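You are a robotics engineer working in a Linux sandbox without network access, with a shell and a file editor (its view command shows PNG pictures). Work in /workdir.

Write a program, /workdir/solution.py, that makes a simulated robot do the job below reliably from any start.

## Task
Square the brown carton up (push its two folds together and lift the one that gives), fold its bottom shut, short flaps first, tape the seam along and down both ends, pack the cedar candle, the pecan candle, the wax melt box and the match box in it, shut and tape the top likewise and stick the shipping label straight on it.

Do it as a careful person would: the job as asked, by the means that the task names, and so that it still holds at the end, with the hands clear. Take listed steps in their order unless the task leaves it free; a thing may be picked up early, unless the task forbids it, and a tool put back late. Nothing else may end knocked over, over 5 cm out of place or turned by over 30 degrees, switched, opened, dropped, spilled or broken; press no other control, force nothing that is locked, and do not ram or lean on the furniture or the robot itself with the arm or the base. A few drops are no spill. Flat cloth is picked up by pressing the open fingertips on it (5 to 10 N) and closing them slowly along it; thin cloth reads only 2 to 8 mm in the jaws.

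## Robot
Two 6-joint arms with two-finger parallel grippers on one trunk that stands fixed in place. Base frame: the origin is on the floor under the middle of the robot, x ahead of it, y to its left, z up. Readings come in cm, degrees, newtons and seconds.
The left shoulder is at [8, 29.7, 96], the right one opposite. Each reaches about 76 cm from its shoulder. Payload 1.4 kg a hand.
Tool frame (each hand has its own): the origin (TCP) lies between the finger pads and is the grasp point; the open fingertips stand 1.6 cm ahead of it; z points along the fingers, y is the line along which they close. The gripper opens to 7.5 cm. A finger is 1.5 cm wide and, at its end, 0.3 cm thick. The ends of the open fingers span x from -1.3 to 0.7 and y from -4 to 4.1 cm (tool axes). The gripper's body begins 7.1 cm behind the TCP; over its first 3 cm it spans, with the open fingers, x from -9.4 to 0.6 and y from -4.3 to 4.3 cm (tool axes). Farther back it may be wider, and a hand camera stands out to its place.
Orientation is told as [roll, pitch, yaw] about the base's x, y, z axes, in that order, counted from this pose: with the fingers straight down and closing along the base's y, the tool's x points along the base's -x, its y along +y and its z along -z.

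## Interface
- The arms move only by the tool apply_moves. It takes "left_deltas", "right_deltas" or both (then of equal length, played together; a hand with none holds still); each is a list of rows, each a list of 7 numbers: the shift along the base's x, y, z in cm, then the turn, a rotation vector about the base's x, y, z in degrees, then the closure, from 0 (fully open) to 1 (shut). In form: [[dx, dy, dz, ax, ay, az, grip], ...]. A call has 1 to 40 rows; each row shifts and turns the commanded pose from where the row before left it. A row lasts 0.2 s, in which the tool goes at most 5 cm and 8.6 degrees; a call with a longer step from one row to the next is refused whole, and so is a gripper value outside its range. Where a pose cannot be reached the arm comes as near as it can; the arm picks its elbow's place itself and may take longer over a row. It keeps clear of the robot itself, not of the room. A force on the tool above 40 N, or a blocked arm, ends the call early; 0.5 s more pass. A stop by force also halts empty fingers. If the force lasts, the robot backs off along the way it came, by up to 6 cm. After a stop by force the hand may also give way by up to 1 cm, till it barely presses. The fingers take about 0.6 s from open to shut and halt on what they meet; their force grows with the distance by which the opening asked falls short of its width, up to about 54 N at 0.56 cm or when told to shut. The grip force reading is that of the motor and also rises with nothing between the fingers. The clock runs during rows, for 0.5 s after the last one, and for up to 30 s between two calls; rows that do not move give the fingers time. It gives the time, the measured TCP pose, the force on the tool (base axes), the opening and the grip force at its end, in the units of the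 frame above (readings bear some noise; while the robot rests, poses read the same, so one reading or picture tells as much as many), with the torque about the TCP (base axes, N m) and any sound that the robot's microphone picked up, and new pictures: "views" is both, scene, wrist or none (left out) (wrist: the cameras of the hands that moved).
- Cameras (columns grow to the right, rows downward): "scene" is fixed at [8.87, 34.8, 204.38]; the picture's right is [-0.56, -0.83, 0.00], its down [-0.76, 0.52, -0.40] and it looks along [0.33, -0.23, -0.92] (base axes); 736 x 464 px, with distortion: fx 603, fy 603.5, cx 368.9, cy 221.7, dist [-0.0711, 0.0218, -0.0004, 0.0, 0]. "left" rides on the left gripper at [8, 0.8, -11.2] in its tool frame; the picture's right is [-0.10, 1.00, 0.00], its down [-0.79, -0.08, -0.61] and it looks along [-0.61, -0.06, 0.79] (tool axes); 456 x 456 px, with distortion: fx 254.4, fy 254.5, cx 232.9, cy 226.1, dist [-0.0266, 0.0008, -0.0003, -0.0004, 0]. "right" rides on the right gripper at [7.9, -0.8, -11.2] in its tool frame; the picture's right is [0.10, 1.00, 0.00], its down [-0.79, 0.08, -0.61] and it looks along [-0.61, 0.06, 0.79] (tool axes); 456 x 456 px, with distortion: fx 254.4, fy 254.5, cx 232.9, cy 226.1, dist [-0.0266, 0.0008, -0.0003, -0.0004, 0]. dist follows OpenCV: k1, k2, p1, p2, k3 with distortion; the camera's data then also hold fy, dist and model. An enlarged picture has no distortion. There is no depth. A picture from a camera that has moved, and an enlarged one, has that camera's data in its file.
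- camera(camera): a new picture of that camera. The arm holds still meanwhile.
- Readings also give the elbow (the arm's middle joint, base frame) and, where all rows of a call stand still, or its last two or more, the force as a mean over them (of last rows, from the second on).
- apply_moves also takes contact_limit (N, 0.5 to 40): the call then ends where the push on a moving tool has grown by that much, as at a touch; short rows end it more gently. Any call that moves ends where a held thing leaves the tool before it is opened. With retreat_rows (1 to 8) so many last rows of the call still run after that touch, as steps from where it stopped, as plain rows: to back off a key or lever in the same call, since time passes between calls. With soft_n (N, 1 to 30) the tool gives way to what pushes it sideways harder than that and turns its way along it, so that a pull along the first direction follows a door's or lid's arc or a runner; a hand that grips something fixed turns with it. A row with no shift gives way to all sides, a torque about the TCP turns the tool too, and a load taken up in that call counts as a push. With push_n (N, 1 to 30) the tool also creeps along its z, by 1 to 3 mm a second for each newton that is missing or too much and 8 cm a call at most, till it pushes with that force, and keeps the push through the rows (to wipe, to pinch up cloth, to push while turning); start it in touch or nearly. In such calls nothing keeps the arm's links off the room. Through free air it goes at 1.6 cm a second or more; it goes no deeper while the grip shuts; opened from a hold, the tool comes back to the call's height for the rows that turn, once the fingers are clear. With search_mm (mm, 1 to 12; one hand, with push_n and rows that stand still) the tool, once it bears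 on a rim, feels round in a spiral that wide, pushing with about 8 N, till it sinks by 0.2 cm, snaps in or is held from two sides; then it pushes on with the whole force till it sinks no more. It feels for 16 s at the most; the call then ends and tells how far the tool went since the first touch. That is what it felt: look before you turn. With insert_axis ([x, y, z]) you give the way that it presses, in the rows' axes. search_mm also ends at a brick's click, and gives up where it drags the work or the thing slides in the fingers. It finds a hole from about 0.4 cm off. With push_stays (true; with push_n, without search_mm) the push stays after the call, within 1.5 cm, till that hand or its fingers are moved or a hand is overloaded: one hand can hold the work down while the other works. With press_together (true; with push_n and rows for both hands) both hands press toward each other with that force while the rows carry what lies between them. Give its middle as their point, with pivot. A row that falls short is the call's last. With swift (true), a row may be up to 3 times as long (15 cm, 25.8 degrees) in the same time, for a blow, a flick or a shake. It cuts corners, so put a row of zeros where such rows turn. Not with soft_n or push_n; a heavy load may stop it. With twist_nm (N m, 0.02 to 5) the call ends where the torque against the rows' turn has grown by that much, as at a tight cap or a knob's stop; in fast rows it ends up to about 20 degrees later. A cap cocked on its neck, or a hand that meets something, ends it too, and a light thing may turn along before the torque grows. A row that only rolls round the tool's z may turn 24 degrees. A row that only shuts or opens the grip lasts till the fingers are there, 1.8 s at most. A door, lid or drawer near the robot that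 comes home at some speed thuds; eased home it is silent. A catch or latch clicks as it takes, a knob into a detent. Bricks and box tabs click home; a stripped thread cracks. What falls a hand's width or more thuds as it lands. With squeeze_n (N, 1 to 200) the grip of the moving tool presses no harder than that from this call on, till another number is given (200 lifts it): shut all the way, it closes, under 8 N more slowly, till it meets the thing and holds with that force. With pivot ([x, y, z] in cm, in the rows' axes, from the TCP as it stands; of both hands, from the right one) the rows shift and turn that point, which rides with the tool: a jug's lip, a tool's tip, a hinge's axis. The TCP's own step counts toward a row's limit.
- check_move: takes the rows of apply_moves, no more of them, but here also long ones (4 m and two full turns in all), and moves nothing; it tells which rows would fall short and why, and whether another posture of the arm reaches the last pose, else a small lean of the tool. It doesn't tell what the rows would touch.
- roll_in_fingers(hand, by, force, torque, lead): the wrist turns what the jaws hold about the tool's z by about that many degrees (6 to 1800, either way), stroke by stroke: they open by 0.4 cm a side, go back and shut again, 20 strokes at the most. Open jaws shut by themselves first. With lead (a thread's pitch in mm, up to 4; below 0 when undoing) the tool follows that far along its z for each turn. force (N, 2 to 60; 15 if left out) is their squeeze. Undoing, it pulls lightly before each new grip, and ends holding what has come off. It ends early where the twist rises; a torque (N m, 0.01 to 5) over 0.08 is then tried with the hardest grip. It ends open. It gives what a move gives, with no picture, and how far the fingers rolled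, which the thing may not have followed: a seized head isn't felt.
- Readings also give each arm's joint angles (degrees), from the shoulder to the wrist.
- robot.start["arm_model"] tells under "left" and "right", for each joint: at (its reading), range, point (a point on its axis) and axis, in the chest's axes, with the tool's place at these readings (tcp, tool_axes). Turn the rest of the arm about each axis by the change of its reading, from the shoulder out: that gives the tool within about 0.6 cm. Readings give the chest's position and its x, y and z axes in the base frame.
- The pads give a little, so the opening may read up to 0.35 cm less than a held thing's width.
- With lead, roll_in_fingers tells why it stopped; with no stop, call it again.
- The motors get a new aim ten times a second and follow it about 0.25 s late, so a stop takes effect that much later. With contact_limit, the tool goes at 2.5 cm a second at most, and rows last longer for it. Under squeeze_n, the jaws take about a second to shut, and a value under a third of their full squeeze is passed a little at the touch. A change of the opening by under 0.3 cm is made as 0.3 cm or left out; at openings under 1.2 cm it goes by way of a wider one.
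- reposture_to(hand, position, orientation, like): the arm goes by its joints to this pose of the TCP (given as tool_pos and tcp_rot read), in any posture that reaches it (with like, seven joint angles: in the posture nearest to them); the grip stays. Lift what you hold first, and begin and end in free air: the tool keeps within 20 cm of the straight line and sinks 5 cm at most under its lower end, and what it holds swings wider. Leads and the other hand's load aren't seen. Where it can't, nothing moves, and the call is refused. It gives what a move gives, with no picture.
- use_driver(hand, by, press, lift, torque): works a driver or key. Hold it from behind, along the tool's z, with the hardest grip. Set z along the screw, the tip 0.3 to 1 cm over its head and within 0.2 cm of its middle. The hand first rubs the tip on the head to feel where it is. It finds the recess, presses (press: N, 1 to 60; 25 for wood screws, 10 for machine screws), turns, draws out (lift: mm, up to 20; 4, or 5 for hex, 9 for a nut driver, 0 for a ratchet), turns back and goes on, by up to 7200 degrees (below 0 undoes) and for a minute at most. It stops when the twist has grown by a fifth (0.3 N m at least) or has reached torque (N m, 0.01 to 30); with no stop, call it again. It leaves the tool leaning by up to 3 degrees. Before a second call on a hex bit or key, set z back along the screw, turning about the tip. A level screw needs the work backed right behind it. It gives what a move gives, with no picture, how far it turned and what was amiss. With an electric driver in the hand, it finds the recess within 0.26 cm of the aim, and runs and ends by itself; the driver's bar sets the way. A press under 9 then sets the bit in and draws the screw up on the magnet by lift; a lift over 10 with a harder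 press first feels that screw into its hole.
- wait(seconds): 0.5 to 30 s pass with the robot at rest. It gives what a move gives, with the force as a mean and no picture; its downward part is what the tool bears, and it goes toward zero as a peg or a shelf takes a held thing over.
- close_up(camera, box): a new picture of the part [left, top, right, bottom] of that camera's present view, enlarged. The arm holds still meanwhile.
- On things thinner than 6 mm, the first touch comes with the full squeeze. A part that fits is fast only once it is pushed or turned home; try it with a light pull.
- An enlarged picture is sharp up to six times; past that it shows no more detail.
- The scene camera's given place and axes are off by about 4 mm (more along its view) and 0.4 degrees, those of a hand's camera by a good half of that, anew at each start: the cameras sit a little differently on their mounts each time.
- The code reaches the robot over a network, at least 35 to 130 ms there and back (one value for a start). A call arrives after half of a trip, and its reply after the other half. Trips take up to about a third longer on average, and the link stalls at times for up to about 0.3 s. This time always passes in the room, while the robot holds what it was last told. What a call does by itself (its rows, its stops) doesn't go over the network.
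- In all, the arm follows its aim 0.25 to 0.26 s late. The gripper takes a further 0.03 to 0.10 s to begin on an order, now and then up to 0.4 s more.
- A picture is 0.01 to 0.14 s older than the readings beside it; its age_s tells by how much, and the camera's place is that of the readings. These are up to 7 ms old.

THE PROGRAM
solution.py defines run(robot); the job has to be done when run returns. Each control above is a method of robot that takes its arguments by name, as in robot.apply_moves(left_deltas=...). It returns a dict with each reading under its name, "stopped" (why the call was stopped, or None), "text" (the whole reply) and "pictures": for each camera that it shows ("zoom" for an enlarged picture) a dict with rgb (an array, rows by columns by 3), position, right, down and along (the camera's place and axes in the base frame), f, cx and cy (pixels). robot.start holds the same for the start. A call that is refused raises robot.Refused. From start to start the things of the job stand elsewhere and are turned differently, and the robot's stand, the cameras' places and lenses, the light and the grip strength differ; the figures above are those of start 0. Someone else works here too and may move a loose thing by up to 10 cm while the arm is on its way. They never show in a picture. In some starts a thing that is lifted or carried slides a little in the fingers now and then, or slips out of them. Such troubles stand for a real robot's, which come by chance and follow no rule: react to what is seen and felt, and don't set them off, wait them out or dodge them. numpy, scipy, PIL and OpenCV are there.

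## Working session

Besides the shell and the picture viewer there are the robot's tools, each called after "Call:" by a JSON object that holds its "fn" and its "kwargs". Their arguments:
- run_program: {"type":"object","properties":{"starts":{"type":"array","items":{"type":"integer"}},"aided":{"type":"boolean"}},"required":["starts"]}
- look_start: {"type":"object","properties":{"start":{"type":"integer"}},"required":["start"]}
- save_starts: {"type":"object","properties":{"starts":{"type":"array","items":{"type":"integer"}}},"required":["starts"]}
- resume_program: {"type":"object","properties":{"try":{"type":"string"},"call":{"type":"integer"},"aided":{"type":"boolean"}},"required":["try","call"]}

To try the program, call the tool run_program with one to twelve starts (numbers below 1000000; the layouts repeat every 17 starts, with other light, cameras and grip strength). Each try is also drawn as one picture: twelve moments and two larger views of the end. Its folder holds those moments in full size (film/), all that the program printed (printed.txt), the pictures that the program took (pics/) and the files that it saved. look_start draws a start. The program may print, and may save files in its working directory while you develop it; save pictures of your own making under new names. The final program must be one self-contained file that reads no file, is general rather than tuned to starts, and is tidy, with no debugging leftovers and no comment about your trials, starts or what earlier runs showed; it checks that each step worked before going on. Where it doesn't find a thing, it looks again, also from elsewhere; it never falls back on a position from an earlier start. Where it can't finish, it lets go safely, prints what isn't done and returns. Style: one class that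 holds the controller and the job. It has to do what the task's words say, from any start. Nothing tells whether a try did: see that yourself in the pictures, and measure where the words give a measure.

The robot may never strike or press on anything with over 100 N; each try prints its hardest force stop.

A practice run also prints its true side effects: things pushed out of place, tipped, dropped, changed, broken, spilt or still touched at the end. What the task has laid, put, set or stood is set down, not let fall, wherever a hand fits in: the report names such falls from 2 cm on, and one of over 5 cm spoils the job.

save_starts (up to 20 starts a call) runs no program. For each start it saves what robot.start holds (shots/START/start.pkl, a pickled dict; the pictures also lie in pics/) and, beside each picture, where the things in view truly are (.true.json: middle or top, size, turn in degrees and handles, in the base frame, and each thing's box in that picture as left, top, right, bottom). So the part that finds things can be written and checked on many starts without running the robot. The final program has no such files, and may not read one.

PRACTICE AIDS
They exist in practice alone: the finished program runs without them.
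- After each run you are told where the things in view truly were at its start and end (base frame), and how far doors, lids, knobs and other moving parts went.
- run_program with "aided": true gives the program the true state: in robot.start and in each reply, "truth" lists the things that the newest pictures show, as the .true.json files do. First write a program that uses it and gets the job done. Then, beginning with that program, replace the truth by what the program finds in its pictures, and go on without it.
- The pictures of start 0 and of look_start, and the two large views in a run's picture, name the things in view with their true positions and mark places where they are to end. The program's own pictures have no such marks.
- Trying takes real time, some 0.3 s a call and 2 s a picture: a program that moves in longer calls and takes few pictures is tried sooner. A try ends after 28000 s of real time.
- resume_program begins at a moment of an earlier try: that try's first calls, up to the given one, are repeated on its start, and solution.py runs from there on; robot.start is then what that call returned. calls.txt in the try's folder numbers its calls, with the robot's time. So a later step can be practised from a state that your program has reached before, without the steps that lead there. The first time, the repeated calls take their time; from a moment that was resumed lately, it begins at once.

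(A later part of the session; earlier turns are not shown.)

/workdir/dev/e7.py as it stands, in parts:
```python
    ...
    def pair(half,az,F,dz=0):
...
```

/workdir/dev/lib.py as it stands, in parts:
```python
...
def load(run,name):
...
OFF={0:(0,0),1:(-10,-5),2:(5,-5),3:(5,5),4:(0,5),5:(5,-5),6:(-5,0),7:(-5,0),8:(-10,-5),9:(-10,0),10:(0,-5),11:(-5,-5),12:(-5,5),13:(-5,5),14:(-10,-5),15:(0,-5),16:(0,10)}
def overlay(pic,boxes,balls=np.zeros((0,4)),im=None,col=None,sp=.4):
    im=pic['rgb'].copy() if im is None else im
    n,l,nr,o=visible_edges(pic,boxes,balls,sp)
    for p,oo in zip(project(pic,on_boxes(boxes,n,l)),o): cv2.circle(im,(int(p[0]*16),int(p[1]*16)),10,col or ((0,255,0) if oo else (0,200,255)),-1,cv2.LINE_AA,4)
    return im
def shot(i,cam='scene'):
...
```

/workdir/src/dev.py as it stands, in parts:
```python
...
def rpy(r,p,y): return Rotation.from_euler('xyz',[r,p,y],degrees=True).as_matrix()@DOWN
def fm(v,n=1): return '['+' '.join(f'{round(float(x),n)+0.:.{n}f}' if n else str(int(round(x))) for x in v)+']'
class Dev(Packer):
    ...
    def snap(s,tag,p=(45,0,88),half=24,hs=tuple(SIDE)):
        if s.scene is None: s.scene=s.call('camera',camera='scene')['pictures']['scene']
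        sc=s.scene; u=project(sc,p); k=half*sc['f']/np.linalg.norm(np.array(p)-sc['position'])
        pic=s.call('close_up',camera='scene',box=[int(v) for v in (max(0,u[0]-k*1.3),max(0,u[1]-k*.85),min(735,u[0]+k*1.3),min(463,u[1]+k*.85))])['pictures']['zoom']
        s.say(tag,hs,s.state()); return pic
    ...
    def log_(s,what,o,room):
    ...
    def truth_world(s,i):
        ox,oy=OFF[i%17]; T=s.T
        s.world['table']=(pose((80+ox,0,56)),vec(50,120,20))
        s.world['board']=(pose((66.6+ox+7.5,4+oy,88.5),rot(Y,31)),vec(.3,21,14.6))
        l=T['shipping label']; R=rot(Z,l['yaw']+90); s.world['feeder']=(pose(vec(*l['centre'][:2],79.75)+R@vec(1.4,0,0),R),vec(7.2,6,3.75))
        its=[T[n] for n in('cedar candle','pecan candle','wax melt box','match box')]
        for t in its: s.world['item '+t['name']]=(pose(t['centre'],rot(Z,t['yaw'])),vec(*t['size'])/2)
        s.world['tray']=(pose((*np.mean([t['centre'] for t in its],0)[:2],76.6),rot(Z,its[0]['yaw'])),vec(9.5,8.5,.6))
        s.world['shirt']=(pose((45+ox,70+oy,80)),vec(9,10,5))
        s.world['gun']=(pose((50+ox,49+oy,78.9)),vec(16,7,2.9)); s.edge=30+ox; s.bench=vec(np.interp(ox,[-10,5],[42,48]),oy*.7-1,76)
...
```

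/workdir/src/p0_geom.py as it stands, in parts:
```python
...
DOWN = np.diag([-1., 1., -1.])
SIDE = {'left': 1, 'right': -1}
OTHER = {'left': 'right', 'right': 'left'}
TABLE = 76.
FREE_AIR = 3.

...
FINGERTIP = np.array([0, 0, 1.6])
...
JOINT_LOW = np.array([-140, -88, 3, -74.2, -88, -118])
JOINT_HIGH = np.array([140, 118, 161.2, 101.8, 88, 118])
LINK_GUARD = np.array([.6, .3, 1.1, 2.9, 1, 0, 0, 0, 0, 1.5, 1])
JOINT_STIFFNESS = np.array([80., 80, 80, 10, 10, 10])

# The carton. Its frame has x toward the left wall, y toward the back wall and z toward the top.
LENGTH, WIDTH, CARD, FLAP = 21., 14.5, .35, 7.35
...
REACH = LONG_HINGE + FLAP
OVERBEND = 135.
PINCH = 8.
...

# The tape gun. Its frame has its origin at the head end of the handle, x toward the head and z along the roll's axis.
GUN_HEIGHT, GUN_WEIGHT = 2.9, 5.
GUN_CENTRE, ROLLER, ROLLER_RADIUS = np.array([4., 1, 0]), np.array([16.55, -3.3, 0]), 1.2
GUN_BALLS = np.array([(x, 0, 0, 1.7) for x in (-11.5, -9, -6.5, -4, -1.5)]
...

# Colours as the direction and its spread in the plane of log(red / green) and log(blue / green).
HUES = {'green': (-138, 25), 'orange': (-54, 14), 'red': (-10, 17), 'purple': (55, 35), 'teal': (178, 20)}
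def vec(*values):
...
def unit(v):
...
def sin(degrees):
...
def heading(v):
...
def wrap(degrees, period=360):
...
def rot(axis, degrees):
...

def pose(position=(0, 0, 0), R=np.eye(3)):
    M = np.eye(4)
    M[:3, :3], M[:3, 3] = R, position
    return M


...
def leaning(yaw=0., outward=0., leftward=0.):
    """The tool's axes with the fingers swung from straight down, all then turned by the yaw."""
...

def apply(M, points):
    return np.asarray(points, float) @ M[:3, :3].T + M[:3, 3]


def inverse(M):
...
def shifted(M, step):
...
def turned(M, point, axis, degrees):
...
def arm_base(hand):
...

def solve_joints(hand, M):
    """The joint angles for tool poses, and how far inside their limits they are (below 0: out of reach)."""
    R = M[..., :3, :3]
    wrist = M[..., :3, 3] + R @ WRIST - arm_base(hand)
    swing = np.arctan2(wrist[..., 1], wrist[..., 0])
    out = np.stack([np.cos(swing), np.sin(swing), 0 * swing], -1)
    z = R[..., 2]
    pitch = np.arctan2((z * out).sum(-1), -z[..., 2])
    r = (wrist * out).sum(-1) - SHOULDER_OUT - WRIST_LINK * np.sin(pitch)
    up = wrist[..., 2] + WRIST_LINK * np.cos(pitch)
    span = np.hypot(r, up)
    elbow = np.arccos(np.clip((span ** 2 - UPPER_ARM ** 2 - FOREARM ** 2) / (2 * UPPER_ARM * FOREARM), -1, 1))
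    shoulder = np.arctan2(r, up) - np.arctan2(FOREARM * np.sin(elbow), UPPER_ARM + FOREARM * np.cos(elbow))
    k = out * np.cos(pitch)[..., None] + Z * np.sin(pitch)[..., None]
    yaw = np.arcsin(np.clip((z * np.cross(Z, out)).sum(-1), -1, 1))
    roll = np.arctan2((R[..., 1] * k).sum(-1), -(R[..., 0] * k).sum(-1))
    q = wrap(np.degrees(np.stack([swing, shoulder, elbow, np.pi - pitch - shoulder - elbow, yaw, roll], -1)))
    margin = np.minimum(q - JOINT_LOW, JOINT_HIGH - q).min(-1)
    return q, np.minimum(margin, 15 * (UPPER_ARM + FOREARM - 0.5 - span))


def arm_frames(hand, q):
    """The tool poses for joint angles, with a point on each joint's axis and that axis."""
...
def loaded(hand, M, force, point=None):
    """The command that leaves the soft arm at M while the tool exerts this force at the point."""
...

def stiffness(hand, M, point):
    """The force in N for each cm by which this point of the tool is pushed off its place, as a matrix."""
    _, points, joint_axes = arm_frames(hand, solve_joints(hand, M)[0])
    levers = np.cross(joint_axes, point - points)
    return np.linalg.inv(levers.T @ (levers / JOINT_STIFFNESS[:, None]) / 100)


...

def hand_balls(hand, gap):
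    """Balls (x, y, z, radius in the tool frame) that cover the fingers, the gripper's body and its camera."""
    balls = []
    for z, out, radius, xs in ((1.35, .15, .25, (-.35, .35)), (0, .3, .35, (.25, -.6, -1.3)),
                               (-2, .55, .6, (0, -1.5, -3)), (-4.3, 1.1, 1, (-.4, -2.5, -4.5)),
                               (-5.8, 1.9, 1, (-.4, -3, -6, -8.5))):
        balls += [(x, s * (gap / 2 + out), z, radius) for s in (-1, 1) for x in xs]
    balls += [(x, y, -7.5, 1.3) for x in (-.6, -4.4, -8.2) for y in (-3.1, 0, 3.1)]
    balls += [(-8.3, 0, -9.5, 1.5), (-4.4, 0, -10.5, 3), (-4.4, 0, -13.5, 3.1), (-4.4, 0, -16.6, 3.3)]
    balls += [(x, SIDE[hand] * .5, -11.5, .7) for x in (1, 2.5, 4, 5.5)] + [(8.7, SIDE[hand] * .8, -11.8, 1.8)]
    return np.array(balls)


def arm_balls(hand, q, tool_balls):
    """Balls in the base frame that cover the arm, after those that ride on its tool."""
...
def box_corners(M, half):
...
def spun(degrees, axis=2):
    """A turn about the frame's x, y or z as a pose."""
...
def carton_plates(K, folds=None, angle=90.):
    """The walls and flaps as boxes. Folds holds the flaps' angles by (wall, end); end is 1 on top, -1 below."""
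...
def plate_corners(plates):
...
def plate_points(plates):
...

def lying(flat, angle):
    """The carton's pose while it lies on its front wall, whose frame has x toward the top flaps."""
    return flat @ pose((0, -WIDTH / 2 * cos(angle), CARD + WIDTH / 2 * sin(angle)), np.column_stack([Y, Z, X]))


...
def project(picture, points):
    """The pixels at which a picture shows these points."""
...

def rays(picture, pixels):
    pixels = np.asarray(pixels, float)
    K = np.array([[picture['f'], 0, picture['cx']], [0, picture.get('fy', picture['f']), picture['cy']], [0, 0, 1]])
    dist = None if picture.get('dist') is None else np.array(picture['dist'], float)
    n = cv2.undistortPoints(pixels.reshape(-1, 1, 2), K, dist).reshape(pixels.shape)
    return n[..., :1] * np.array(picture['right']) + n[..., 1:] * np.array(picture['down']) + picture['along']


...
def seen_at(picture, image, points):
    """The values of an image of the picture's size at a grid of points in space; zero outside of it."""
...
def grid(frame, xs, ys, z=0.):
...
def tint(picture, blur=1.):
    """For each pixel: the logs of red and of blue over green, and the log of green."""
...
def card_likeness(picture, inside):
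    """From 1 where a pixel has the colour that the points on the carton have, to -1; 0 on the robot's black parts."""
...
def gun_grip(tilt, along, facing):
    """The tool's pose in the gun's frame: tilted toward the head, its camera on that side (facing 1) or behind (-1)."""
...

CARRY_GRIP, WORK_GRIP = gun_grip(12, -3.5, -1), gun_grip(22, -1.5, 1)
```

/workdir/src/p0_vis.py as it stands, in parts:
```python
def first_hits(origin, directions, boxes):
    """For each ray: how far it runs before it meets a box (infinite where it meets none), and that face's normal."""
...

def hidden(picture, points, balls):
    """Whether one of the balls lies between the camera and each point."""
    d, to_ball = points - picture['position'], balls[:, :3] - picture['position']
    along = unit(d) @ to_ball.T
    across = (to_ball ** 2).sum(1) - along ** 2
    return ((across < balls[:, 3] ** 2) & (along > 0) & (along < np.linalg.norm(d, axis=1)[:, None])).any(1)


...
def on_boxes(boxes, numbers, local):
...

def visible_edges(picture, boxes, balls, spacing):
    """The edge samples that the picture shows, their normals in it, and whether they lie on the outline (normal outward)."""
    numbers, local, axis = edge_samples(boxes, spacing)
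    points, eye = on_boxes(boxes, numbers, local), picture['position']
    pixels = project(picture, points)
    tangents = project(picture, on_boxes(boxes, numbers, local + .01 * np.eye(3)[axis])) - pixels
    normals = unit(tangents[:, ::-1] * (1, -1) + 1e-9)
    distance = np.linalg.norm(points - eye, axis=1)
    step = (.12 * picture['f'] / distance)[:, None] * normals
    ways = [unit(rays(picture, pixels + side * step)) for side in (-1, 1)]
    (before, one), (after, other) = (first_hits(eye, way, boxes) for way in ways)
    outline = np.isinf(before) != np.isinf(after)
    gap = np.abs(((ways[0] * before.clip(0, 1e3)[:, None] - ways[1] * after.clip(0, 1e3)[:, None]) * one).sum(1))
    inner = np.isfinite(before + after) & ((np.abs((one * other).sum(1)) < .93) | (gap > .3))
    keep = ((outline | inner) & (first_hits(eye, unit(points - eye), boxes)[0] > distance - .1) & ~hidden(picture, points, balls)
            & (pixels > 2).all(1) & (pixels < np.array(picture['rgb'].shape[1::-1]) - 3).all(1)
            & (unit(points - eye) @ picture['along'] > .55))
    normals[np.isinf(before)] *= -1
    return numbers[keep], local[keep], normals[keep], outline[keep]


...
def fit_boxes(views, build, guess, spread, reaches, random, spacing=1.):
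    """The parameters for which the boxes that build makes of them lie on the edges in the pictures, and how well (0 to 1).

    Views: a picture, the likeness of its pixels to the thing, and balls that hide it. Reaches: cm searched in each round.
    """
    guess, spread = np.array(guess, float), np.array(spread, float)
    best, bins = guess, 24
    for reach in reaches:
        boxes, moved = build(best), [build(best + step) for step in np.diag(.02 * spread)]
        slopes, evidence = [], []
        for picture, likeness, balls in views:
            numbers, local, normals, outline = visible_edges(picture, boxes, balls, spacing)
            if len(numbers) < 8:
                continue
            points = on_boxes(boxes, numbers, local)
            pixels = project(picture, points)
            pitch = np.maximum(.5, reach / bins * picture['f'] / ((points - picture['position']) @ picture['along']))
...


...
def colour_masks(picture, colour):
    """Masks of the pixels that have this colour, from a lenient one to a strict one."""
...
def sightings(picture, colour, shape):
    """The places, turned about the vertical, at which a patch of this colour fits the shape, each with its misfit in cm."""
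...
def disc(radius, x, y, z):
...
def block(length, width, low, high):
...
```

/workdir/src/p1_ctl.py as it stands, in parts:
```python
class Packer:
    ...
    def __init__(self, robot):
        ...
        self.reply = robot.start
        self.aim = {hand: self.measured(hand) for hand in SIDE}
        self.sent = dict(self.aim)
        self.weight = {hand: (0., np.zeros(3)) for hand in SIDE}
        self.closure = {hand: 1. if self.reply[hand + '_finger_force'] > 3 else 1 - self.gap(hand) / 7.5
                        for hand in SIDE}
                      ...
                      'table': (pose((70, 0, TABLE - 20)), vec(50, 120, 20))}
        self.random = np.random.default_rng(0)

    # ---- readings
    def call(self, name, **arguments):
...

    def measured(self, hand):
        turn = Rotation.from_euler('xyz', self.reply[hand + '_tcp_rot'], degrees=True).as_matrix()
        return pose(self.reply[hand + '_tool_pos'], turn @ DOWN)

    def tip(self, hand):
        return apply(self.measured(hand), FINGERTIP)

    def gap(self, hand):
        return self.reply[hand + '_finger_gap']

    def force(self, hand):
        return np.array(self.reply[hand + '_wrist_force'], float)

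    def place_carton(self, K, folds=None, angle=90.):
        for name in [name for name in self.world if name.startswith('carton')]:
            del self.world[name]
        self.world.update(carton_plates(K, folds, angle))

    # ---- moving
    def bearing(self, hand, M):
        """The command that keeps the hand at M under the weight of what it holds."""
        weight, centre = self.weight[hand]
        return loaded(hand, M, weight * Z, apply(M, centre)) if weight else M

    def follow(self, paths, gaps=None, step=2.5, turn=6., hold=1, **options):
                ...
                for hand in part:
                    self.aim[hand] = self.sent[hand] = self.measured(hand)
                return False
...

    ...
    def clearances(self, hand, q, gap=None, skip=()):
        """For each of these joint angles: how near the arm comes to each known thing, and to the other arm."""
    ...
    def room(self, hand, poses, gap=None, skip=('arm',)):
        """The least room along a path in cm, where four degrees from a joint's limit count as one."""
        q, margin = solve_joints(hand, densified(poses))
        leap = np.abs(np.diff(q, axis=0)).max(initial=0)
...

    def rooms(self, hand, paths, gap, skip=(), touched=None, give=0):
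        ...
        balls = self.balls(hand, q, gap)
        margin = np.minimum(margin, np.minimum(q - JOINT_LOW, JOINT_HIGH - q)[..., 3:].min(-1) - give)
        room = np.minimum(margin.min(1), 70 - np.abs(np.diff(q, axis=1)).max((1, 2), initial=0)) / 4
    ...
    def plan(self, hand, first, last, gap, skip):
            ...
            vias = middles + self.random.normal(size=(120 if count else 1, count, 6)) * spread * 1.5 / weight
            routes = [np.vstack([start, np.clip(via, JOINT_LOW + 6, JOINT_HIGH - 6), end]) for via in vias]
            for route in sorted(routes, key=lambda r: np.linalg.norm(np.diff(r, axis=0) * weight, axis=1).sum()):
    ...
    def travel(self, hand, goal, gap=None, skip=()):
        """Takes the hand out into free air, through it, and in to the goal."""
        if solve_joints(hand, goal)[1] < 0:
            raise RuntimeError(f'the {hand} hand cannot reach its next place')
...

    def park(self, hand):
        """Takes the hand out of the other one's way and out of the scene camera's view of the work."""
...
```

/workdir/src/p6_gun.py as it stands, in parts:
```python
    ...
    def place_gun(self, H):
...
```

```bash
cd /workdir; python3 - <<'E'
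p='src/p0_geom.py'; s=open(p).read()
s=s.replace('''def solve_joints(hand, M):
    """The joint angles for tool poses, and how far inside their limits they are (below 0: out of reach)."""''','''def solve_joints(hand, M, offsets=0.):
    """The joint angles for tool poses, and how far inside their limits they are (below 0: out of reach)."""''')
s=s.replace("margin = np.minimum(q - JOINT_LOW, JOINT_HIGH - q).min(-1)\n    return q,","margin = np.minimum(q - offsets - JOINT_LOW, JOINT_HIGH - q + offsets).min(-1)\n    return q,")
a=s.index("def stiffness("); b=s.index("def hand_balls")
s=s[:a]+'''def offset_pose(hand, M, offsets):
    """Where the tool is when its joints stand so many degrees farther than they do at M."""
    return arm_frames(hand, solve_joints(hand, M)[0] + offsets)[0]


'''+s[b:]
s=s.replace('''def apply(M, points):''','''def nudge(p, point):
    """A shift by the first three values and a turn about the point by the last three."""
    return pose(point + p[:3], Rotation.from_rotvec(p[3:], degrees=True).as_matrix()) @ pose(-point)


def apply(M, points):''')
s=s.replace('''def lying(flat, angle):''','''def standing(K, folds=None, angle=90.):
    """The carton's pose raised or lowered so that it rests on the table."""
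    return shifted(K, (TABLE - plate_corners(carton_plates(K, folds, angle))[:, 2].min()) * Z)


def lying(flat, angle):''')
s=s.replace('''def rays(picture, pixels):''','''def in_view(picture, points, border=2):
    pixels = project(picture, points)
    return ((pixels > border).all(-1) & (pixels < np.array(picture['rgb'].shape[1::-1]) - 1 - border).all(-1)
            & (unit(points - picture['position']) @ picture['along'] > .55))


def moved_picture(picture, M):
    """The picture as if its camera stood moved by M."""
    turn = {name: M[:3, :3] @ picture[name] for name in ('right', 'down', 'along')}
    return {**picture, **turn, 'position': apply(M, picture['position'])}


def rays(picture, pixels):''')
s=s.replace("# The carton. Its","""CAMERA, SIGHT = np.array([8, 0, -11.2]), np.array([-.22, 0, .975])

# The carton. Its""").replace("10, 10, 10])\n\nCAMERA","10, 10, 10])\nCAMERA")
s=s.replace("OVERBEND = 135.","FLAT, OVERBEND = 2., 135.")
s=s.replace("CARRY_GRIP, WORK_GRIP = gun_grip(12, -3.5, -1), gun_grip(22, -1.5, 1)\n","")
open(p,'w').write(s)
p='src/p0_vis.py'; s=open(p).read()
s=s.replace('''    keep = ((outline | inner) & (first_hits(eye, unit(points - eye), boxes)[0] > distance - .1) & ~hidden(picture, points, balls)
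            & (pixels > 2).all(1) & (pixels < np.array(picture['rgb'].shape[1::-1]) - 3).all(1)
            & (unit(points - eye) @ picture['along'] > .55))
''','''    keep = (outline | inner) & (first_hits(eye, unit(points - eye), boxes)[0] > distance - .1) & shown(picture, points)
''').replace('''def hidden(picture, points, balls):
    """Whether one of the balls lies between the camera and each point."""
    d, to_ball = points - picture['position'], balls[:, :3] - picture['position']
    along = unit(d) @ to_ball.T
    across = (to_ball ** 2).sum(1) - along ** 2
    return ((across < balls[:, 3] ** 2) & (along > 0) & (along < np.linalg.norm(d, axis=1)[:, None])).any(1)
''','''def hidden(eye, points, balls):
    """Whether one of the balls lies between the eye and each point."""
    d, to_ball = points - eye, balls[:, :3] - eye
    along = unit(d) @ to_ball.T
    across = (to_ball ** 2).sum(1) - along ** 2
    return ((across < balls[:, 3] ** 2) & (along > 3) & (along < np.linalg.norm(d, axis=-1)[..., None])).any(-1)


def shown(picture, points):
    """Whether the points lie in the picture and the robot does not hide them."""
    return in_view(picture, points) & ~hidden(picture['position'], points, picture['balls'])
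''').replace("def visible_edges(picture, boxes, balls, spacing)","def visible_edges(picture, boxes, spacing)").replace("visible_edges(picture, boxes, balls, spacing)","visible_edges(picture, boxes, spacing)")
s=s.replace("for picture, likeness, balls in views:","for picture, likeness in views:").replace("Views: a picture, the likeness of its pixels to the thing, and balls that hide it.","Views: pictures with the likeness of their pixels to the thing.")
s+='''

def flat_carton(picture):
    """The frame of the flat carton's front wall where the picture looks most like it, and how much it does (up to 1)."""
    xs, ys = np.arange(10, 85, .5), np.arange(-60, 60, .5)
    points = grid(np.eye(4), xs, ys, TABLE + .7)
    red, blue, _ = np.moveaxis(seen_at(picture, tint(picture), points), -1, 0)
    visible = shown(picture, points)
    brown = visible & (red > .1) & (blue < -.2)
    if brown.sum() < 2000:
        return None, 0.
    light = np.quantile(red[brown], .08) + .07
    likeness = np.where(brown & (red < light), 1, -1).astype(np.float32) * visible
    found = []
    for yaw in range(-45, 46, 5):
        local = np.abs(grid(spun(-yaw), *[np.arange(-26, 26.1, .5)] * 2))
        beyond = np.maximum(local[..., 0] - REACH, local[..., 1] - (LENGTH + WIDTH) / 2)
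        inside, ring = beyond < 0, (beyond > 0) & (beyond < 3)
        score = cv2.filter2D(likeness, -1, .7 * inside / inside.sum() - .3 * ring / ring.sum(), borderType=cv2.BORDER_CONSTANT)
        found.append((score.max(), yaw, *points.reshape(-1, 3)[score.argmax()][:2]))
    score, yaw, x, y = max(found)
    return pose((x, y, TABLE)) @ spun(yaw) @ pose((0, WIDTH / 2, 0)), score


ITEMS = {'cedar candle': ('green', disc(2.35, 0, 0, TRAY + 3.8), vec(5.4, 5.4, 3.8)),
         'pecan candle': ('orange', disc(2.35, 0, 0, TRAY + 3.8), vec(5.4, 5.4, 3.8)),
         'wax melt box': ('purple', block(7, 4.8, TRAY, TRAY + 2.8), vec(7, 4.8, 2.8)),
         'match box': ('red', block(6.6, 4, TRAY, TRAY + 2.2), vec(6.6, 4, 2.2))}
CARRY_GRIP, WORK_GRIP = gun_grip(12, -3.5, -1), gun_grip(10, -1.5, 1)
'''
open(p,'w').write(s)
p='src/p0_geom.py'; s=open(p).read()
s=s.replace("TABLE = 76.\n","TABLE, TRAY = 76., 76.4\n")
s=s.replace("GUN_CENTRE, ROLLER,","HUB, HUB_RADIUS, HANDLE = np.array([5.9, 2.8, 2.5]), 3.67, np.array([-6.5, 0, 0])\nGUN_CENTRE, ROLLER,")
s=s.replace("# Colours as","# The label lies on its feeder. Its frame has x toward its far end.\nLABEL_LENGTH, LABEL_WIDTH, LABEL_HEIGHT = 11.4, 7.6, 83.5\n\n# Colours as")
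open(p,'w').write(s)

p='src/p1_ctl.py'; s=open(p).read()
s=s.replace('''        self.aim = {hand: self.measured(hand) for hand in SIDE}
''','''        self.offsets = {hand: np.zeros(6) for hand in SIDE}
        self.scene_fix = np.eye(4)
        self.aim = {hand: self.read(hand) for hand in SIDE}
''')
s=s.replace('''    def measured(self, hand):
        turn''','''    def read(self, hand):
        turn''').replace('''    def tip(self, hand):''','''    def measured(self, hand):
        """Where the tool truly is: its reading put right by the joints' offsets."""
        return offset_pose(hand, self.read(hand), self.offsets[hand])

    def joints(self, hand, M):
        return solve_joints(hand, M, self.offsets[hand])

    def lag(self, hand, point=FINGERTIP):
        """How far this point of the tool has come to rest short of its aim."""
        return apply(self.aim[hand], point) - apply(self.measured(hand), point)

    def tip(self, hand):''')
s=s.replace('''        for name in [name for name in self.world if name.startswith('carton')]:
            del self.world[name]
        self.world.update(carton_plates(K, folds, angle))
''','''        """Notes the carton's pose, and such of its flaps' angles and its walls' angle as have changed."""
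        self.carton, self.folds, self.angle = K, {**self.folds, **(folds or {})}, angle or self.angle
        self.world.update(carton_plates(K, self.folds, self.angle))
''').replace("def place_carton(self, K, folds=None, angle=90.)","def place_carton(self, K, folds=None, angle=None)")
s=s.replace("        self.random = np.random.default_rng(0)\n","        self.carton, self.folds, self.angle = None, {}, FLAT\n        self.items, self.gun, self.label = {}, None, None\n        self.random = np.random.default_rng(0)\n")
s=s.replace('''        return loaded(hand, M, weight * Z, apply(M, centre)) if weight else M
''','''        return offset_pose(hand, loaded(hand, M, weight * Z, apply(M, centre)) if weight else M, -self.offsets[hand])
''').replace('"""The command that keeps the hand at M under the weight of what it holds."""','"""The command that brings the hand to M, given its joints\' offsets and the weight of what it holds."""')
s=s.replace("self.aim[hand] = self.sent[hand] = self.measured(hand)","self.aim[hand], self.sent[hand] = self.measured(hand), self.read(hand)")
s=s.replace("q, margin = solve_joints(hand,","q, margin = self.joints(hand,").replace("if solve_joints(hand, goal)[1]","if self.joints(hand, goal)[1]")
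s=s.replace("np.minimum(q - JOINT_LOW, JOINT_HIGH - q)[..., 3:].min(-1) - give)","inside[..., 3:].min(-1) - give)").replace("        margin = np.minimum(margin, inside","        inside = np.minimum(q - self.offsets[hand] - JOINT_LOW, JOINT_HIGH - q + self.offsets[hand])\n        margin = np.minimum(margin, inside")
s=s.replace("np.clip(via, JOINT_LOW + 6, JOINT_HIGH - 6)","np.clip(via, JOINT_LOW + 8, JOINT_HIGH - 8)")
a=s.index("    def park(")
s=s[:a]+'''    def park(self, hand, target=None):
        """Takes the hand out of the other one's way, to where the arm hides little of the target from the scene camera."""
        target = vec(45, 0, TABLE + 5) if target is None else target
        places = [(swing, out, z) for swing in (20, 40, 60, 80, 100) for out, z in ((22, 101), (30, 104))]
        poses = np.array([pose(arm_base(hand) * (1, 1, 0) + rot(Z, SIDE[hand] * swing) @ (out, 0, z), leaning(SIDE[hand] * swing, 20))
                          for swing, out, z in places])
        points = grid(pose(target), np.linspace(-15, 15, 7), np.linspace(-20, 20, 9))
        hides = [hidden(self.scene['position'], points, balls + (0, 0, 0, 1)).mean()
                 for balls in self.balls(hand, solve_joints(hand, poses)[0])]
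        goal = poses[np.argmin(np.array(hides) + np.linspace(0, .06, len(poses)))]
        if np.linalg.norm(self.aim[hand][:3, 3] - goal[:3, 3]) > 2:
            self.travel(hand, goal)
'''
s=s.replace("        self.scene_fix = np.eye(4)\n","        self.scene, self.scene_fix = robot.start['pictures']['scene'], np.eye(4)\n")
open(p,'w').write(s)
E
cat > src/p2_see.py <<'E'

    # ---- looking

    def placed(self, camera, picture):
        """The picture with its camera where it truly is, and with the balls that cover the robot."""
        fix = self.scene_fix if camera == 'scene' else self.measured(camera) @ inverse(self.read(camera))
        balls = np.vstack([self.balls(hand, solve_joints(hand, self.measured(hand))[0]) for hand in SIDE])
        return {**moved_picture(picture, fix), 'balls': balls}

    def picture(self, camera, points=None):
        """A new picture; with points, enlarged to the part round them."""
        if points is None:
            return self.placed(camera, self.call('camera', camera=camera)['pictures'][camera])
        whole = self.placed(camera, self.scene if camera == 'scene' else self.lens(camera))
        pixels, size = project(whole, points), np.array(whole['rgb'].shape[1::-1]) - 1
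        low, high = pixels.min(0).clip(0, size - 80), pixels.max(0).clip(80, size)
        box = [int(value) for value in (*low, *np.maximum(high, low + 80))]
        return self.placed(camera, self.call('close_up', camera=camera, box=box)['pictures']['zoom'])

    def lens(self, hand):
        """A picture's data for this hand's camera at the pose that it reads now."""
        return moved_picture(self.lenses[hand], self.read(hand))

    def lookouts(self, hand, target, distance, steep=.65):
        """Poses with room from which the hand's camera has the target in the free part of its picture."""
        turns = self.random.uniform((-50, -65, -110), (50, 5, 110), (400, 3))
        R = Rotation.from_euler('XY', turns[:, :2], degrees=True).as_matrix() @ DOWN @ [spun(a)[:3, :3] for a in turns[:, 2]]
        poses = np.array([pose(target - r @ (CAMERA + distance * SIGHT), r) for r in R if r[2] @ SIGHT < -steep])
        q, margin = self.joints(hand, poses)
        free = (margin > 10) & (self.clearances(hand, q).min(-1) > FREE_AIR)
        return poses[free], q[free]

    def look_over(self, hand, target, distance=30):
        """Takes the hand to where it looks steeply down on the target."""
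        for farther in (0, 6, 12):
            poses, q = self.lookouts(hand, target, distance + farther)
            if len(poses):
                way = np.abs(q - solve_joints(hand, self.aim[hand])[0]).max(1)
                return self.travel(hand, poses[np.argmin(poses[:, 2, :3] @ SIGHT + way / 600)])
        raise RuntimeError(f'the {hand} hand has no room to look')

    def look_at_carton(self, flaps=(), doubt=1.5, hands=(), bent=1.):
        """Fits the carton's place, its walls' angle and these flaps' angles to new pictures. Gives how well they fit."""
        K, folds = self.carton, self.folds
        points = plate_points(carton_plates(K, folds, self.angle))
        pictures = [self.picture('scene', box_corners(pose(points.mean(0)), np.ptp(points, axis=0) / 2 + 2 + doubt))]
        if shown(pictures[0], points).mean() < .7:
            hands = [hand for hand in SIDE if shown(self.placed(hand, self.lens(hand)), points).mean() > .25]
        pictures += [self.picture(hand) for hand in hands]

        def state(p):
            changed = {**folds, **dict(zip(flaps, p[4:]))}
            upright = 0 if abs(K[2, 2]) > .7 else WIDTH / 2 * (sin(p[3]) - sin(self.angle))
            return pose((p[0], p[1], upright), np.eye(3)) @ turned(K, K[:3, 3], Z, p[2]), changed, p[3]

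        guess = vec(0, 0, 0, self.angle, *(folds.get(flap, 0) for flap in flaps))
        spread = vec(1.5, 1.5, 5, bent, *[12] * len(flaps))
        views = [(picture, card_likeness(picture, points[None])) for picture in pictures]
        guesses = [guess, np.r_[likeliest_shift(views, points, doubt), guess[3:]]]
        p, quality = max((fit_boxes(views, lambda p: list(carton_plates(*state(p)).values()), start, spread, (4, 2, .8), self.random)
                          for start in guesses), key=lambda fit: fit[1])
        self.place_carton(*state(p))
        self.seen_(quality, len(views))
        return quality

    def find_carton(self):
        """Finds the flat carton in the scene camera's picture, or else in those of the hands."""
        for camera in ('scene', *SIDE):
            if camera in SIDE:
                self.look_over(camera, vec(42, 0, TABLE), 48)
            flat, score = flat_carton(self.picture(camera))
            if score > .45:
                self.place_carton(lying(flat, FLAT))
                if self.look_at_carton(hands=[camera] * (camera in SIDE), bent=.2) > .4:
                    return
            if camera in SIDE:
                self.park(camera)
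        raise RuntimeError('the flat carton is not to be seen')

    def sight_of_carton(self, camera):
        """What a new picture shows of the carton: the hand's reading, the picture as read, and points on edges in it."""
        plates = carton_plates(self.carton, None, FLAT)
        points, boxes = plate_points(plates), list(plates.values())
        picture = self.picture(camera, box_corners(pose(points.mean(0)), np.ptp(points, axis=0) / 2 + 3) if camera == 'scene' else None)
        pivot = picture['position'] if camera == 'scene' else self.measured(camera)[:3, 3]
        build = lambda p: [(inverse(nudge(p, pivot)) @ M, half) for M, half in boxes]
        spread = (.5, .5, .5, .5, .5, .5) if camera == 'scene' else (1, 1, 1, 3.5, 3.5, 3.5)
        p, quality = fit_boxes([(picture, card_likeness(picture, points[None]))], build, np.zeros(6), spread, (6, 2.5, 1, .5), self.random, .7)
        numbers, local, normals, _ = visible_edges(picture, build(p), .7)
        if quality < .45 or len(numbers) < 60:
            return None
        return (camera, camera in SIDE and self.read(camera), picture, on_boxes(boxes, numbers, local),
                project(picture, on_boxes(build(p), numbers, local)), normals)

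    def calibrate(self):
        """Looks at the flat carton from several postures, and works out the joints' offsets and the scene camera's."""
        K = self.carton
        sights = [self.sight_of_carton('scene')]
        for hand in SIDE:
            poses, q = map(np.concatenate, zip(*(self.lookouts(hand, apply(K, (along * SIDE[hand], 0, 0)), distance)
                                                 for along, distance in ((7, 30), (0, 36), (7, 38)))))
            if len(poses) < 5:
                raise RuntimeError(f'the {hand} hand has no room to look at the carton')
            q = q / (15, 15, 20, 25, 35, 70)
            chosen = [np.linalg.norm(q - np.median(q, axis=0), axis=1).argmin()]
            while len(chosen) < 5:
                chosen.append(np.linalg.norm(q[:, None] - q[chosen], axis=-1).min(1).argmax())
            for k in sorted(chosen, key=lambda k: q[k, 5]):
                self.travel(hand, poses[k], gap=0)
                sights.append(self.sight_of_carton(hand))
            self.park(hand, K[:3, 3])
        sights = [sight for sight in sights if sight]
        eye = apply(self.scene_fix, self.scene['position'])

        def misfits(p, sight):
            camera, read, picture, points, pixels, normals = sight
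            if camera in SIDE:
                offsets = self.offsets[camera]
                fix = offset_pose(camera, read, offsets + p[9:].reshape(2, 6)[int(camera == 'right')]) @ inverse(offset_pose(camera, read, offsets))
            else:
                fix = nudge(p[3:9], eye)
            moved = apply(inverse(fix) @ nudge(vec(p[0], p[1], 0, 0, 0, p[2]), K[:3, 3]), points)
            return ((project(picture, moved) - pixels) * normals).sum(1) / np.sqrt(len(points))

        usual = vec(2, 2, 3, .4, .4, .5, .35, .35, .35, *(1, 1.2, 1.2, 2.5, 2, 2) * 2)
        weights = np.ones(len(sights))
        for _ in range(3):
            p = least_squares(lambda p: np.concatenate([p / usual, *(2.5 * w * misfits(p, s) for w, s in zip(weights, sights))]),
                              0 * usual, max_nfev=8).x
            errors = np.array([np.linalg.norm(misfits(p, sight)) for sight in sights])
            weights = np.minimum(1, 2 / errors) ** 1.5
        self.log_('calibration', p * 10, errors)
        if min(sum(sight[0] == hand and error < 3.5 for sight, error in zip(sights, errors)) for hand in SIDE) < 3:
            return False
        self.scene_fix = nudge(p[3:9], eye) @ self.scene_fix
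        for hand, change in zip(SIDE, p[9:].reshape(2, 6)):
            self.offsets[hand] = self.offsets[hand] + change
            self.aim[hand] = offset_pose(hand, self.aim[hand], change)
        self.place_carton(nudge(vec(p[0], p[1], 0, 0, 0, p[2]), K[:3, 3]) @ K)
        self.overviews = [sight[2] for sight in sights]
        return True

    def find_bench(self):
        """Finds the table's near edge and the board that leans at its back."""
        xs, ys = np.arange(10, 90, .5), self.carton[1, 3] + np.arange(-35, 35, .5)
        points = grid(np.eye(4), xs, ys, TABLE)
        pictures = [self.picture('scene'), *self.overviews]
        visible = np.array([shown(picture, points) for picture in pictures])
        red, blue, light = np.moveaxis([seen_at(picture, tint(picture), points) for picture in pictures], -1, 0)
        share = lambda found: (found & visible).sum(0) / np.maximum(visible.sum(0), 1)
        brown, white = share(red - blue > .28), share((red - blue < .28) & (light > 4.8))
        ahead = xs > self.carton[0, 3]
        rise = lambda profile: np.convolve(profile, np.repeat([1, -1], 5), 'same')
        self.edge = xs[np.where(ahead | (xs < 13), -9, rise((brown > .75).mean(1))).argmax()]
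        foot = np.where(ahead & (xs < 86), rise((white > .5).mean(1)), -9).argmax()
        across = ys[cv2.blur(white[foot + 1:foot + 4].mean(0)[None], (5, 1))[0] > .5]
        if len(across) < 20:
            across = ys
        self.world['table'] = (pose((self.edge + 50, 0, TABLE - 20)), vec(50, 120, 20))
        self.world['board'] = (pose((xs[foot], (across[0] + across[-1]) / 2, TABLE), rot(Y, 31)) @ pose((0, 0, 14.6)),
                               vec(.3, np.ptp(across) / 2, 14.6))
        self.bench = vec(self.edge + .42 * (xs[foot] - self.edge), self.carton[1, 3], TABLE)

    def spot(self, picture, colour, shape, near, radius):
        """The place near a point at which the picture shows this shape in this colour, or None."""
        found = [(misfit + .01 * far, M) for misfit, M in sightings(picture, colour, shape)
                 if misfit < .16 and (far := np.linalg.norm(M[:2, 3] - near[:2])) < radius]
        return min(found, key=lambda sight: sight[0])[1] if found else None

    def see_items(self, picture, names=tuple(ITEMS)):
        """Notes where the picture shows these things. Gives the names of those that it shows."""
        seen = []
        for name in names:
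            colour, shape, size = ITEMS[name]
            near = self.items[name][:3, 3] if name in self.items else vec(self.bench[0], self.carton[1, 3] + 30, TRAY)
            M = self.spot(picture, colour, shape, near, 14 if name in self.items else 30)
            if M is not None:
                self.items[name] = shifted(M, (TRAY + size[2] / 2) * Z)
                self.world['item ' + name] = (self.items[name], size / 2)
                seen.append(name)
        return seen

    def see_gun(self, picture):
        """Notes where the picture shows the gun lying. False if it does not show it."""
        height = TABLE + GUN_HEIGHT
        hubs, handles = ([(misfit, M[:3, 3]) for misfit, M in sightings(picture, 'red', shape) if misfit < .25]
                         for shape in (disc(HUB_RADIUS, 0, 0, height + HUB[2]), block(13, 2.2, height - 1.1, height + 1.1)))
        span = (HUB - HANDLE) * (1, 1, 0)
        pairs = [(a + b + off, hub, handle) for a, hub in hubs for b, handle in handles
                 if (off := abs(np.linalg.norm(hub - handle) - np.linalg.norm(span))) < 1.2]
        if pairs:
            _, hub, handle = min(pairs, key=lambda pair: pair[0])
            self.place_gun(pose((hub + handle) / 2 + height * Z) @ spun(heading(hub - handle) - heading(span))
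                           @ pose(-(HUB + HANDLE) / 2 * (1, 1, 0)))
        return bool(pairs)

    def see_label(self, picture):
        """Notes where the picture shows the label on its feeder. False if it does not show it."""
        near = vec(self.bench[0], self.carton[1, 3] - 28, 0) if self.label is None else self.label[:3, 3]
        M = self.spot(picture, 'white', block(LABEL_LENGTH, LABEL_WIDTH, LABEL_HEIGHT, LABEL_HEIGHT), near, 25)
        if M is not None:
            self.label = pose(M[:3, 3] + LABEL_HEIGHT * Z) @ spun(wrap(heading(M[:, 0]), 180))
            self.world['feeder'] = (self.label @ pose((1.4, 0, -3.75)), vec(7.2, 6, 3.75))
        return M is not None

    def see_cloth(self, picture):
        """Notes the heap of cloth beside the gun as something to keep clear of."""
        points = grid(np.eye(4), np.arange(15, 75.), np.arange(20, 100.), TABLE + 2)
        heap = points[(seen_at(picture, colour_masks(picture, 'teal')[2].astype(np.uint8), points) > 0) & shown(picture, points)]
        if len(heap) > 30:
            low, high = np.quantile(heap, (.01, .99), axis=0) + vec((0, 0, -2), (0, 8, 5))
            self.world['cloth'] = (pose((low + high) / 2), (high - low) / 2)

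    def seek(self, hand, see, places, what, distance=32):
        """Looks from above each of the places in turn till the thing is seen."""
        for place in places:
            self.look_over(hand, place, distance)
            if see(self.picture(hand)):
                return
        raise RuntimeError(f'the {what} is not to be seen')

    def survey(self):
        """Finds the carton, calibrates the arms on it, and finds the other things."""
        self.world['unknown'] = (pose((70, 0, TABLE)), vec(50, 120, 8))
        for hand in SIDE:
            self.park(hand)
        for _ in range(3):
            self.find_carton()
            self.world['board'] = (pose((self.carton[0, 3] + REACH + 3, 0, TABLE), rot(Y, 31)) @ pose((0, 0, 15)), vec(.3, 40, 15))
            if self.calibrate():
                break
        else:
            raise RuntimeError('the hand cameras do not agree on the carton')
        self.find_bench()
        whole = self.picture('scene')
        for see in (self.see_items, self.see_gun, self.see_label):
            see(whole)
        beside = lambda *steps: [self.bench + (x, y, 3) for y in steps for x in (2, -4)]
        known = lambda M: [] if M is None else [M[:3, 3]]
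        self.seek('right', self.see_label, known(self.label) + beside(-28, -36), 'label', 28)
        self.park('right', self.bench)
        self.seek('left', lambda picture: self.see_cloth(picture) or self.see_gun(picture), known(self.gun) + beside(50, 58, 42), 'tape gun', 42)
        self.gun_home = self.gun
        middle = [np.mean([M[:3, 3] for M in self.items.values()], 0)] * 2 if self.items else []
        self.seek('left', lambda picture: self.see_items(picture) and len(self.items) == len(ITEMS), middle + beside(30, 38), 'goods')
        middle = np.mean([M[:2, 3] for M in self.items.values()], 0)
        self.world['tray'] = (pose((*middle, TABLE + .6), self.items['wax melt box'][:3, :3]), vec(9.5, 8.5, .6))
        del self.world['unknown']
E
cat >> src/p0_vis.py <<'E'


def likeliest_shift(views, points, doubt):
    """The shift along x and y and the turn, within the doubt in cm, that put the most of these points on the thing."""
    shifts = np.array(list(itertools.product(*[np.linspace(-doubt, doubt, 1 + 2 * int(doubt / 1.5 + .5))] * 2, (0,))))
    points, found = points[::2], []
    for yaw in np.linspace(-3, 3, 7) * min(8, 1.5 * doubt):
        moved = apply(turned(np.eye(4), points.mean(0), Z, yaw), points) + shifts[:, None]
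        scores = sum(seen_at(picture, likeness, moved).mean(1) for picture, likeness in views) - .002 * np.linalg.norm(shifts, axis=1)
        found.append((scores.max() - .0005 * abs(yaw), *shifts[scores.argmax(), :2], yaw))
    return max(found)[1:]
E
python3 - <<'E'
p='/workdir/src/p0_vis.py'; s=open(p).read()
a=s.index("ITEMS = {"); b=s.index("\n\ndef likeliest_shift"); blk=s[a:b]; s=s[:a].rstrip()+"\n"+s[b:]+"\n\n"+blk.rstrip()+"\n\n\n"; open(p,'w').write(s)
p='/workdir/src/p1_ctl.py'; s=open(p).read()
s=s.replace("        self.sent = dict(self.aim)\n","        self.sent = dict(self.aim)\n        self.lenses = {hand: moved_picture(robot.start['pictures'][hand], inverse(self.read(hand))) for hand in SIDE}\n")
open(p,'w').write(s)
E
sed -i 's/def overlay(pic,boxes,balls=np.zeros((0,4)),/def overlay(pic,boxes,/; s/n,l,nr,o=visible_edges(pic,boxes,balls,sp)/n,l,nr,o=visible_edges({"balls":np.zeros((0,4)),**pic},boxes,sp)/' dev/lib.py
python3 - <<'E'
exec(open('/workdir/dev/lib.py').read())
import time
FL=pickle.load(open('dev/FL.pkl','rb'))
for i in range(37):
    p,st=shot(i); p['balls']=np.vstack([arm_balls(h,solve_joints(h,pose(st[h+'_tool_pos'],rpy(*st[h+'_tcp_rot'])))[0],hand_balls(h,7.5)) for h in SIDE])
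    t=time.time(); F,sc=flat_carton(p); G=FL[i%17]
    print(i,fm(F[:2,3]-G[:2,3],0),round(heading(F[:,0])-heading(G[:,0])),f'{sc:.2f}',end=' | ')
print(time.time()-t)
E
```

```text
0 [1 1] 0 0.57 | 1 [0 0] 0 0.73 | 2 [1 1] 2 0.76 | 3 [0 -1] 0 0.79 | 4 [0 1] -1 0.64 | 5 [0 1] 2 0.77 | 6 [-1 0] 2 0.51 | 7 [0 0] 2 0.76 | 8 [0 1] 2 0.96 | 9 [0 2] 2 0.52 | 10 [0 0] 1 0.96 | 11 [-1 0] 1 0.95 | 12 [0 -1] 4 0.61 | 13 [0 0] 1 0.57 | 14 [0 0] 1 0.93 | 15 [0 0] 1 0.71 | 16 [0 0] 0 0.55 | 17 [0 -1] 0 0.69 | 18 [0 1] 0 0.65 | 19 [1 0] 2 0.92 | 20 [-1 0] 0 0.81 | 21 [0 -1] -1 0.73 | 22 [0 0] 2 0.95 | 23 [0 1] 2 0.95 | 24 [0 -1] 2 0.57 | 25 [0 -1] 2 0.35 | 26 [3 0] 22 0.36 | 27 [0 0] 1 0.78 | 28 [0 0] 1 0.94 | 29 [0 0] -1 0.81 | 30 [-1 0] 1 0.68 | 31 [0 1] 1 0.55 | 32 [0 0] 1 0.92 | 33 [0 0] 0 0.91 | 34 [0 1] 0 0.77 | 35 [0 0] 0 0.94 | 36 [2 0] 2 0.74 | 0.07548785209655762
```

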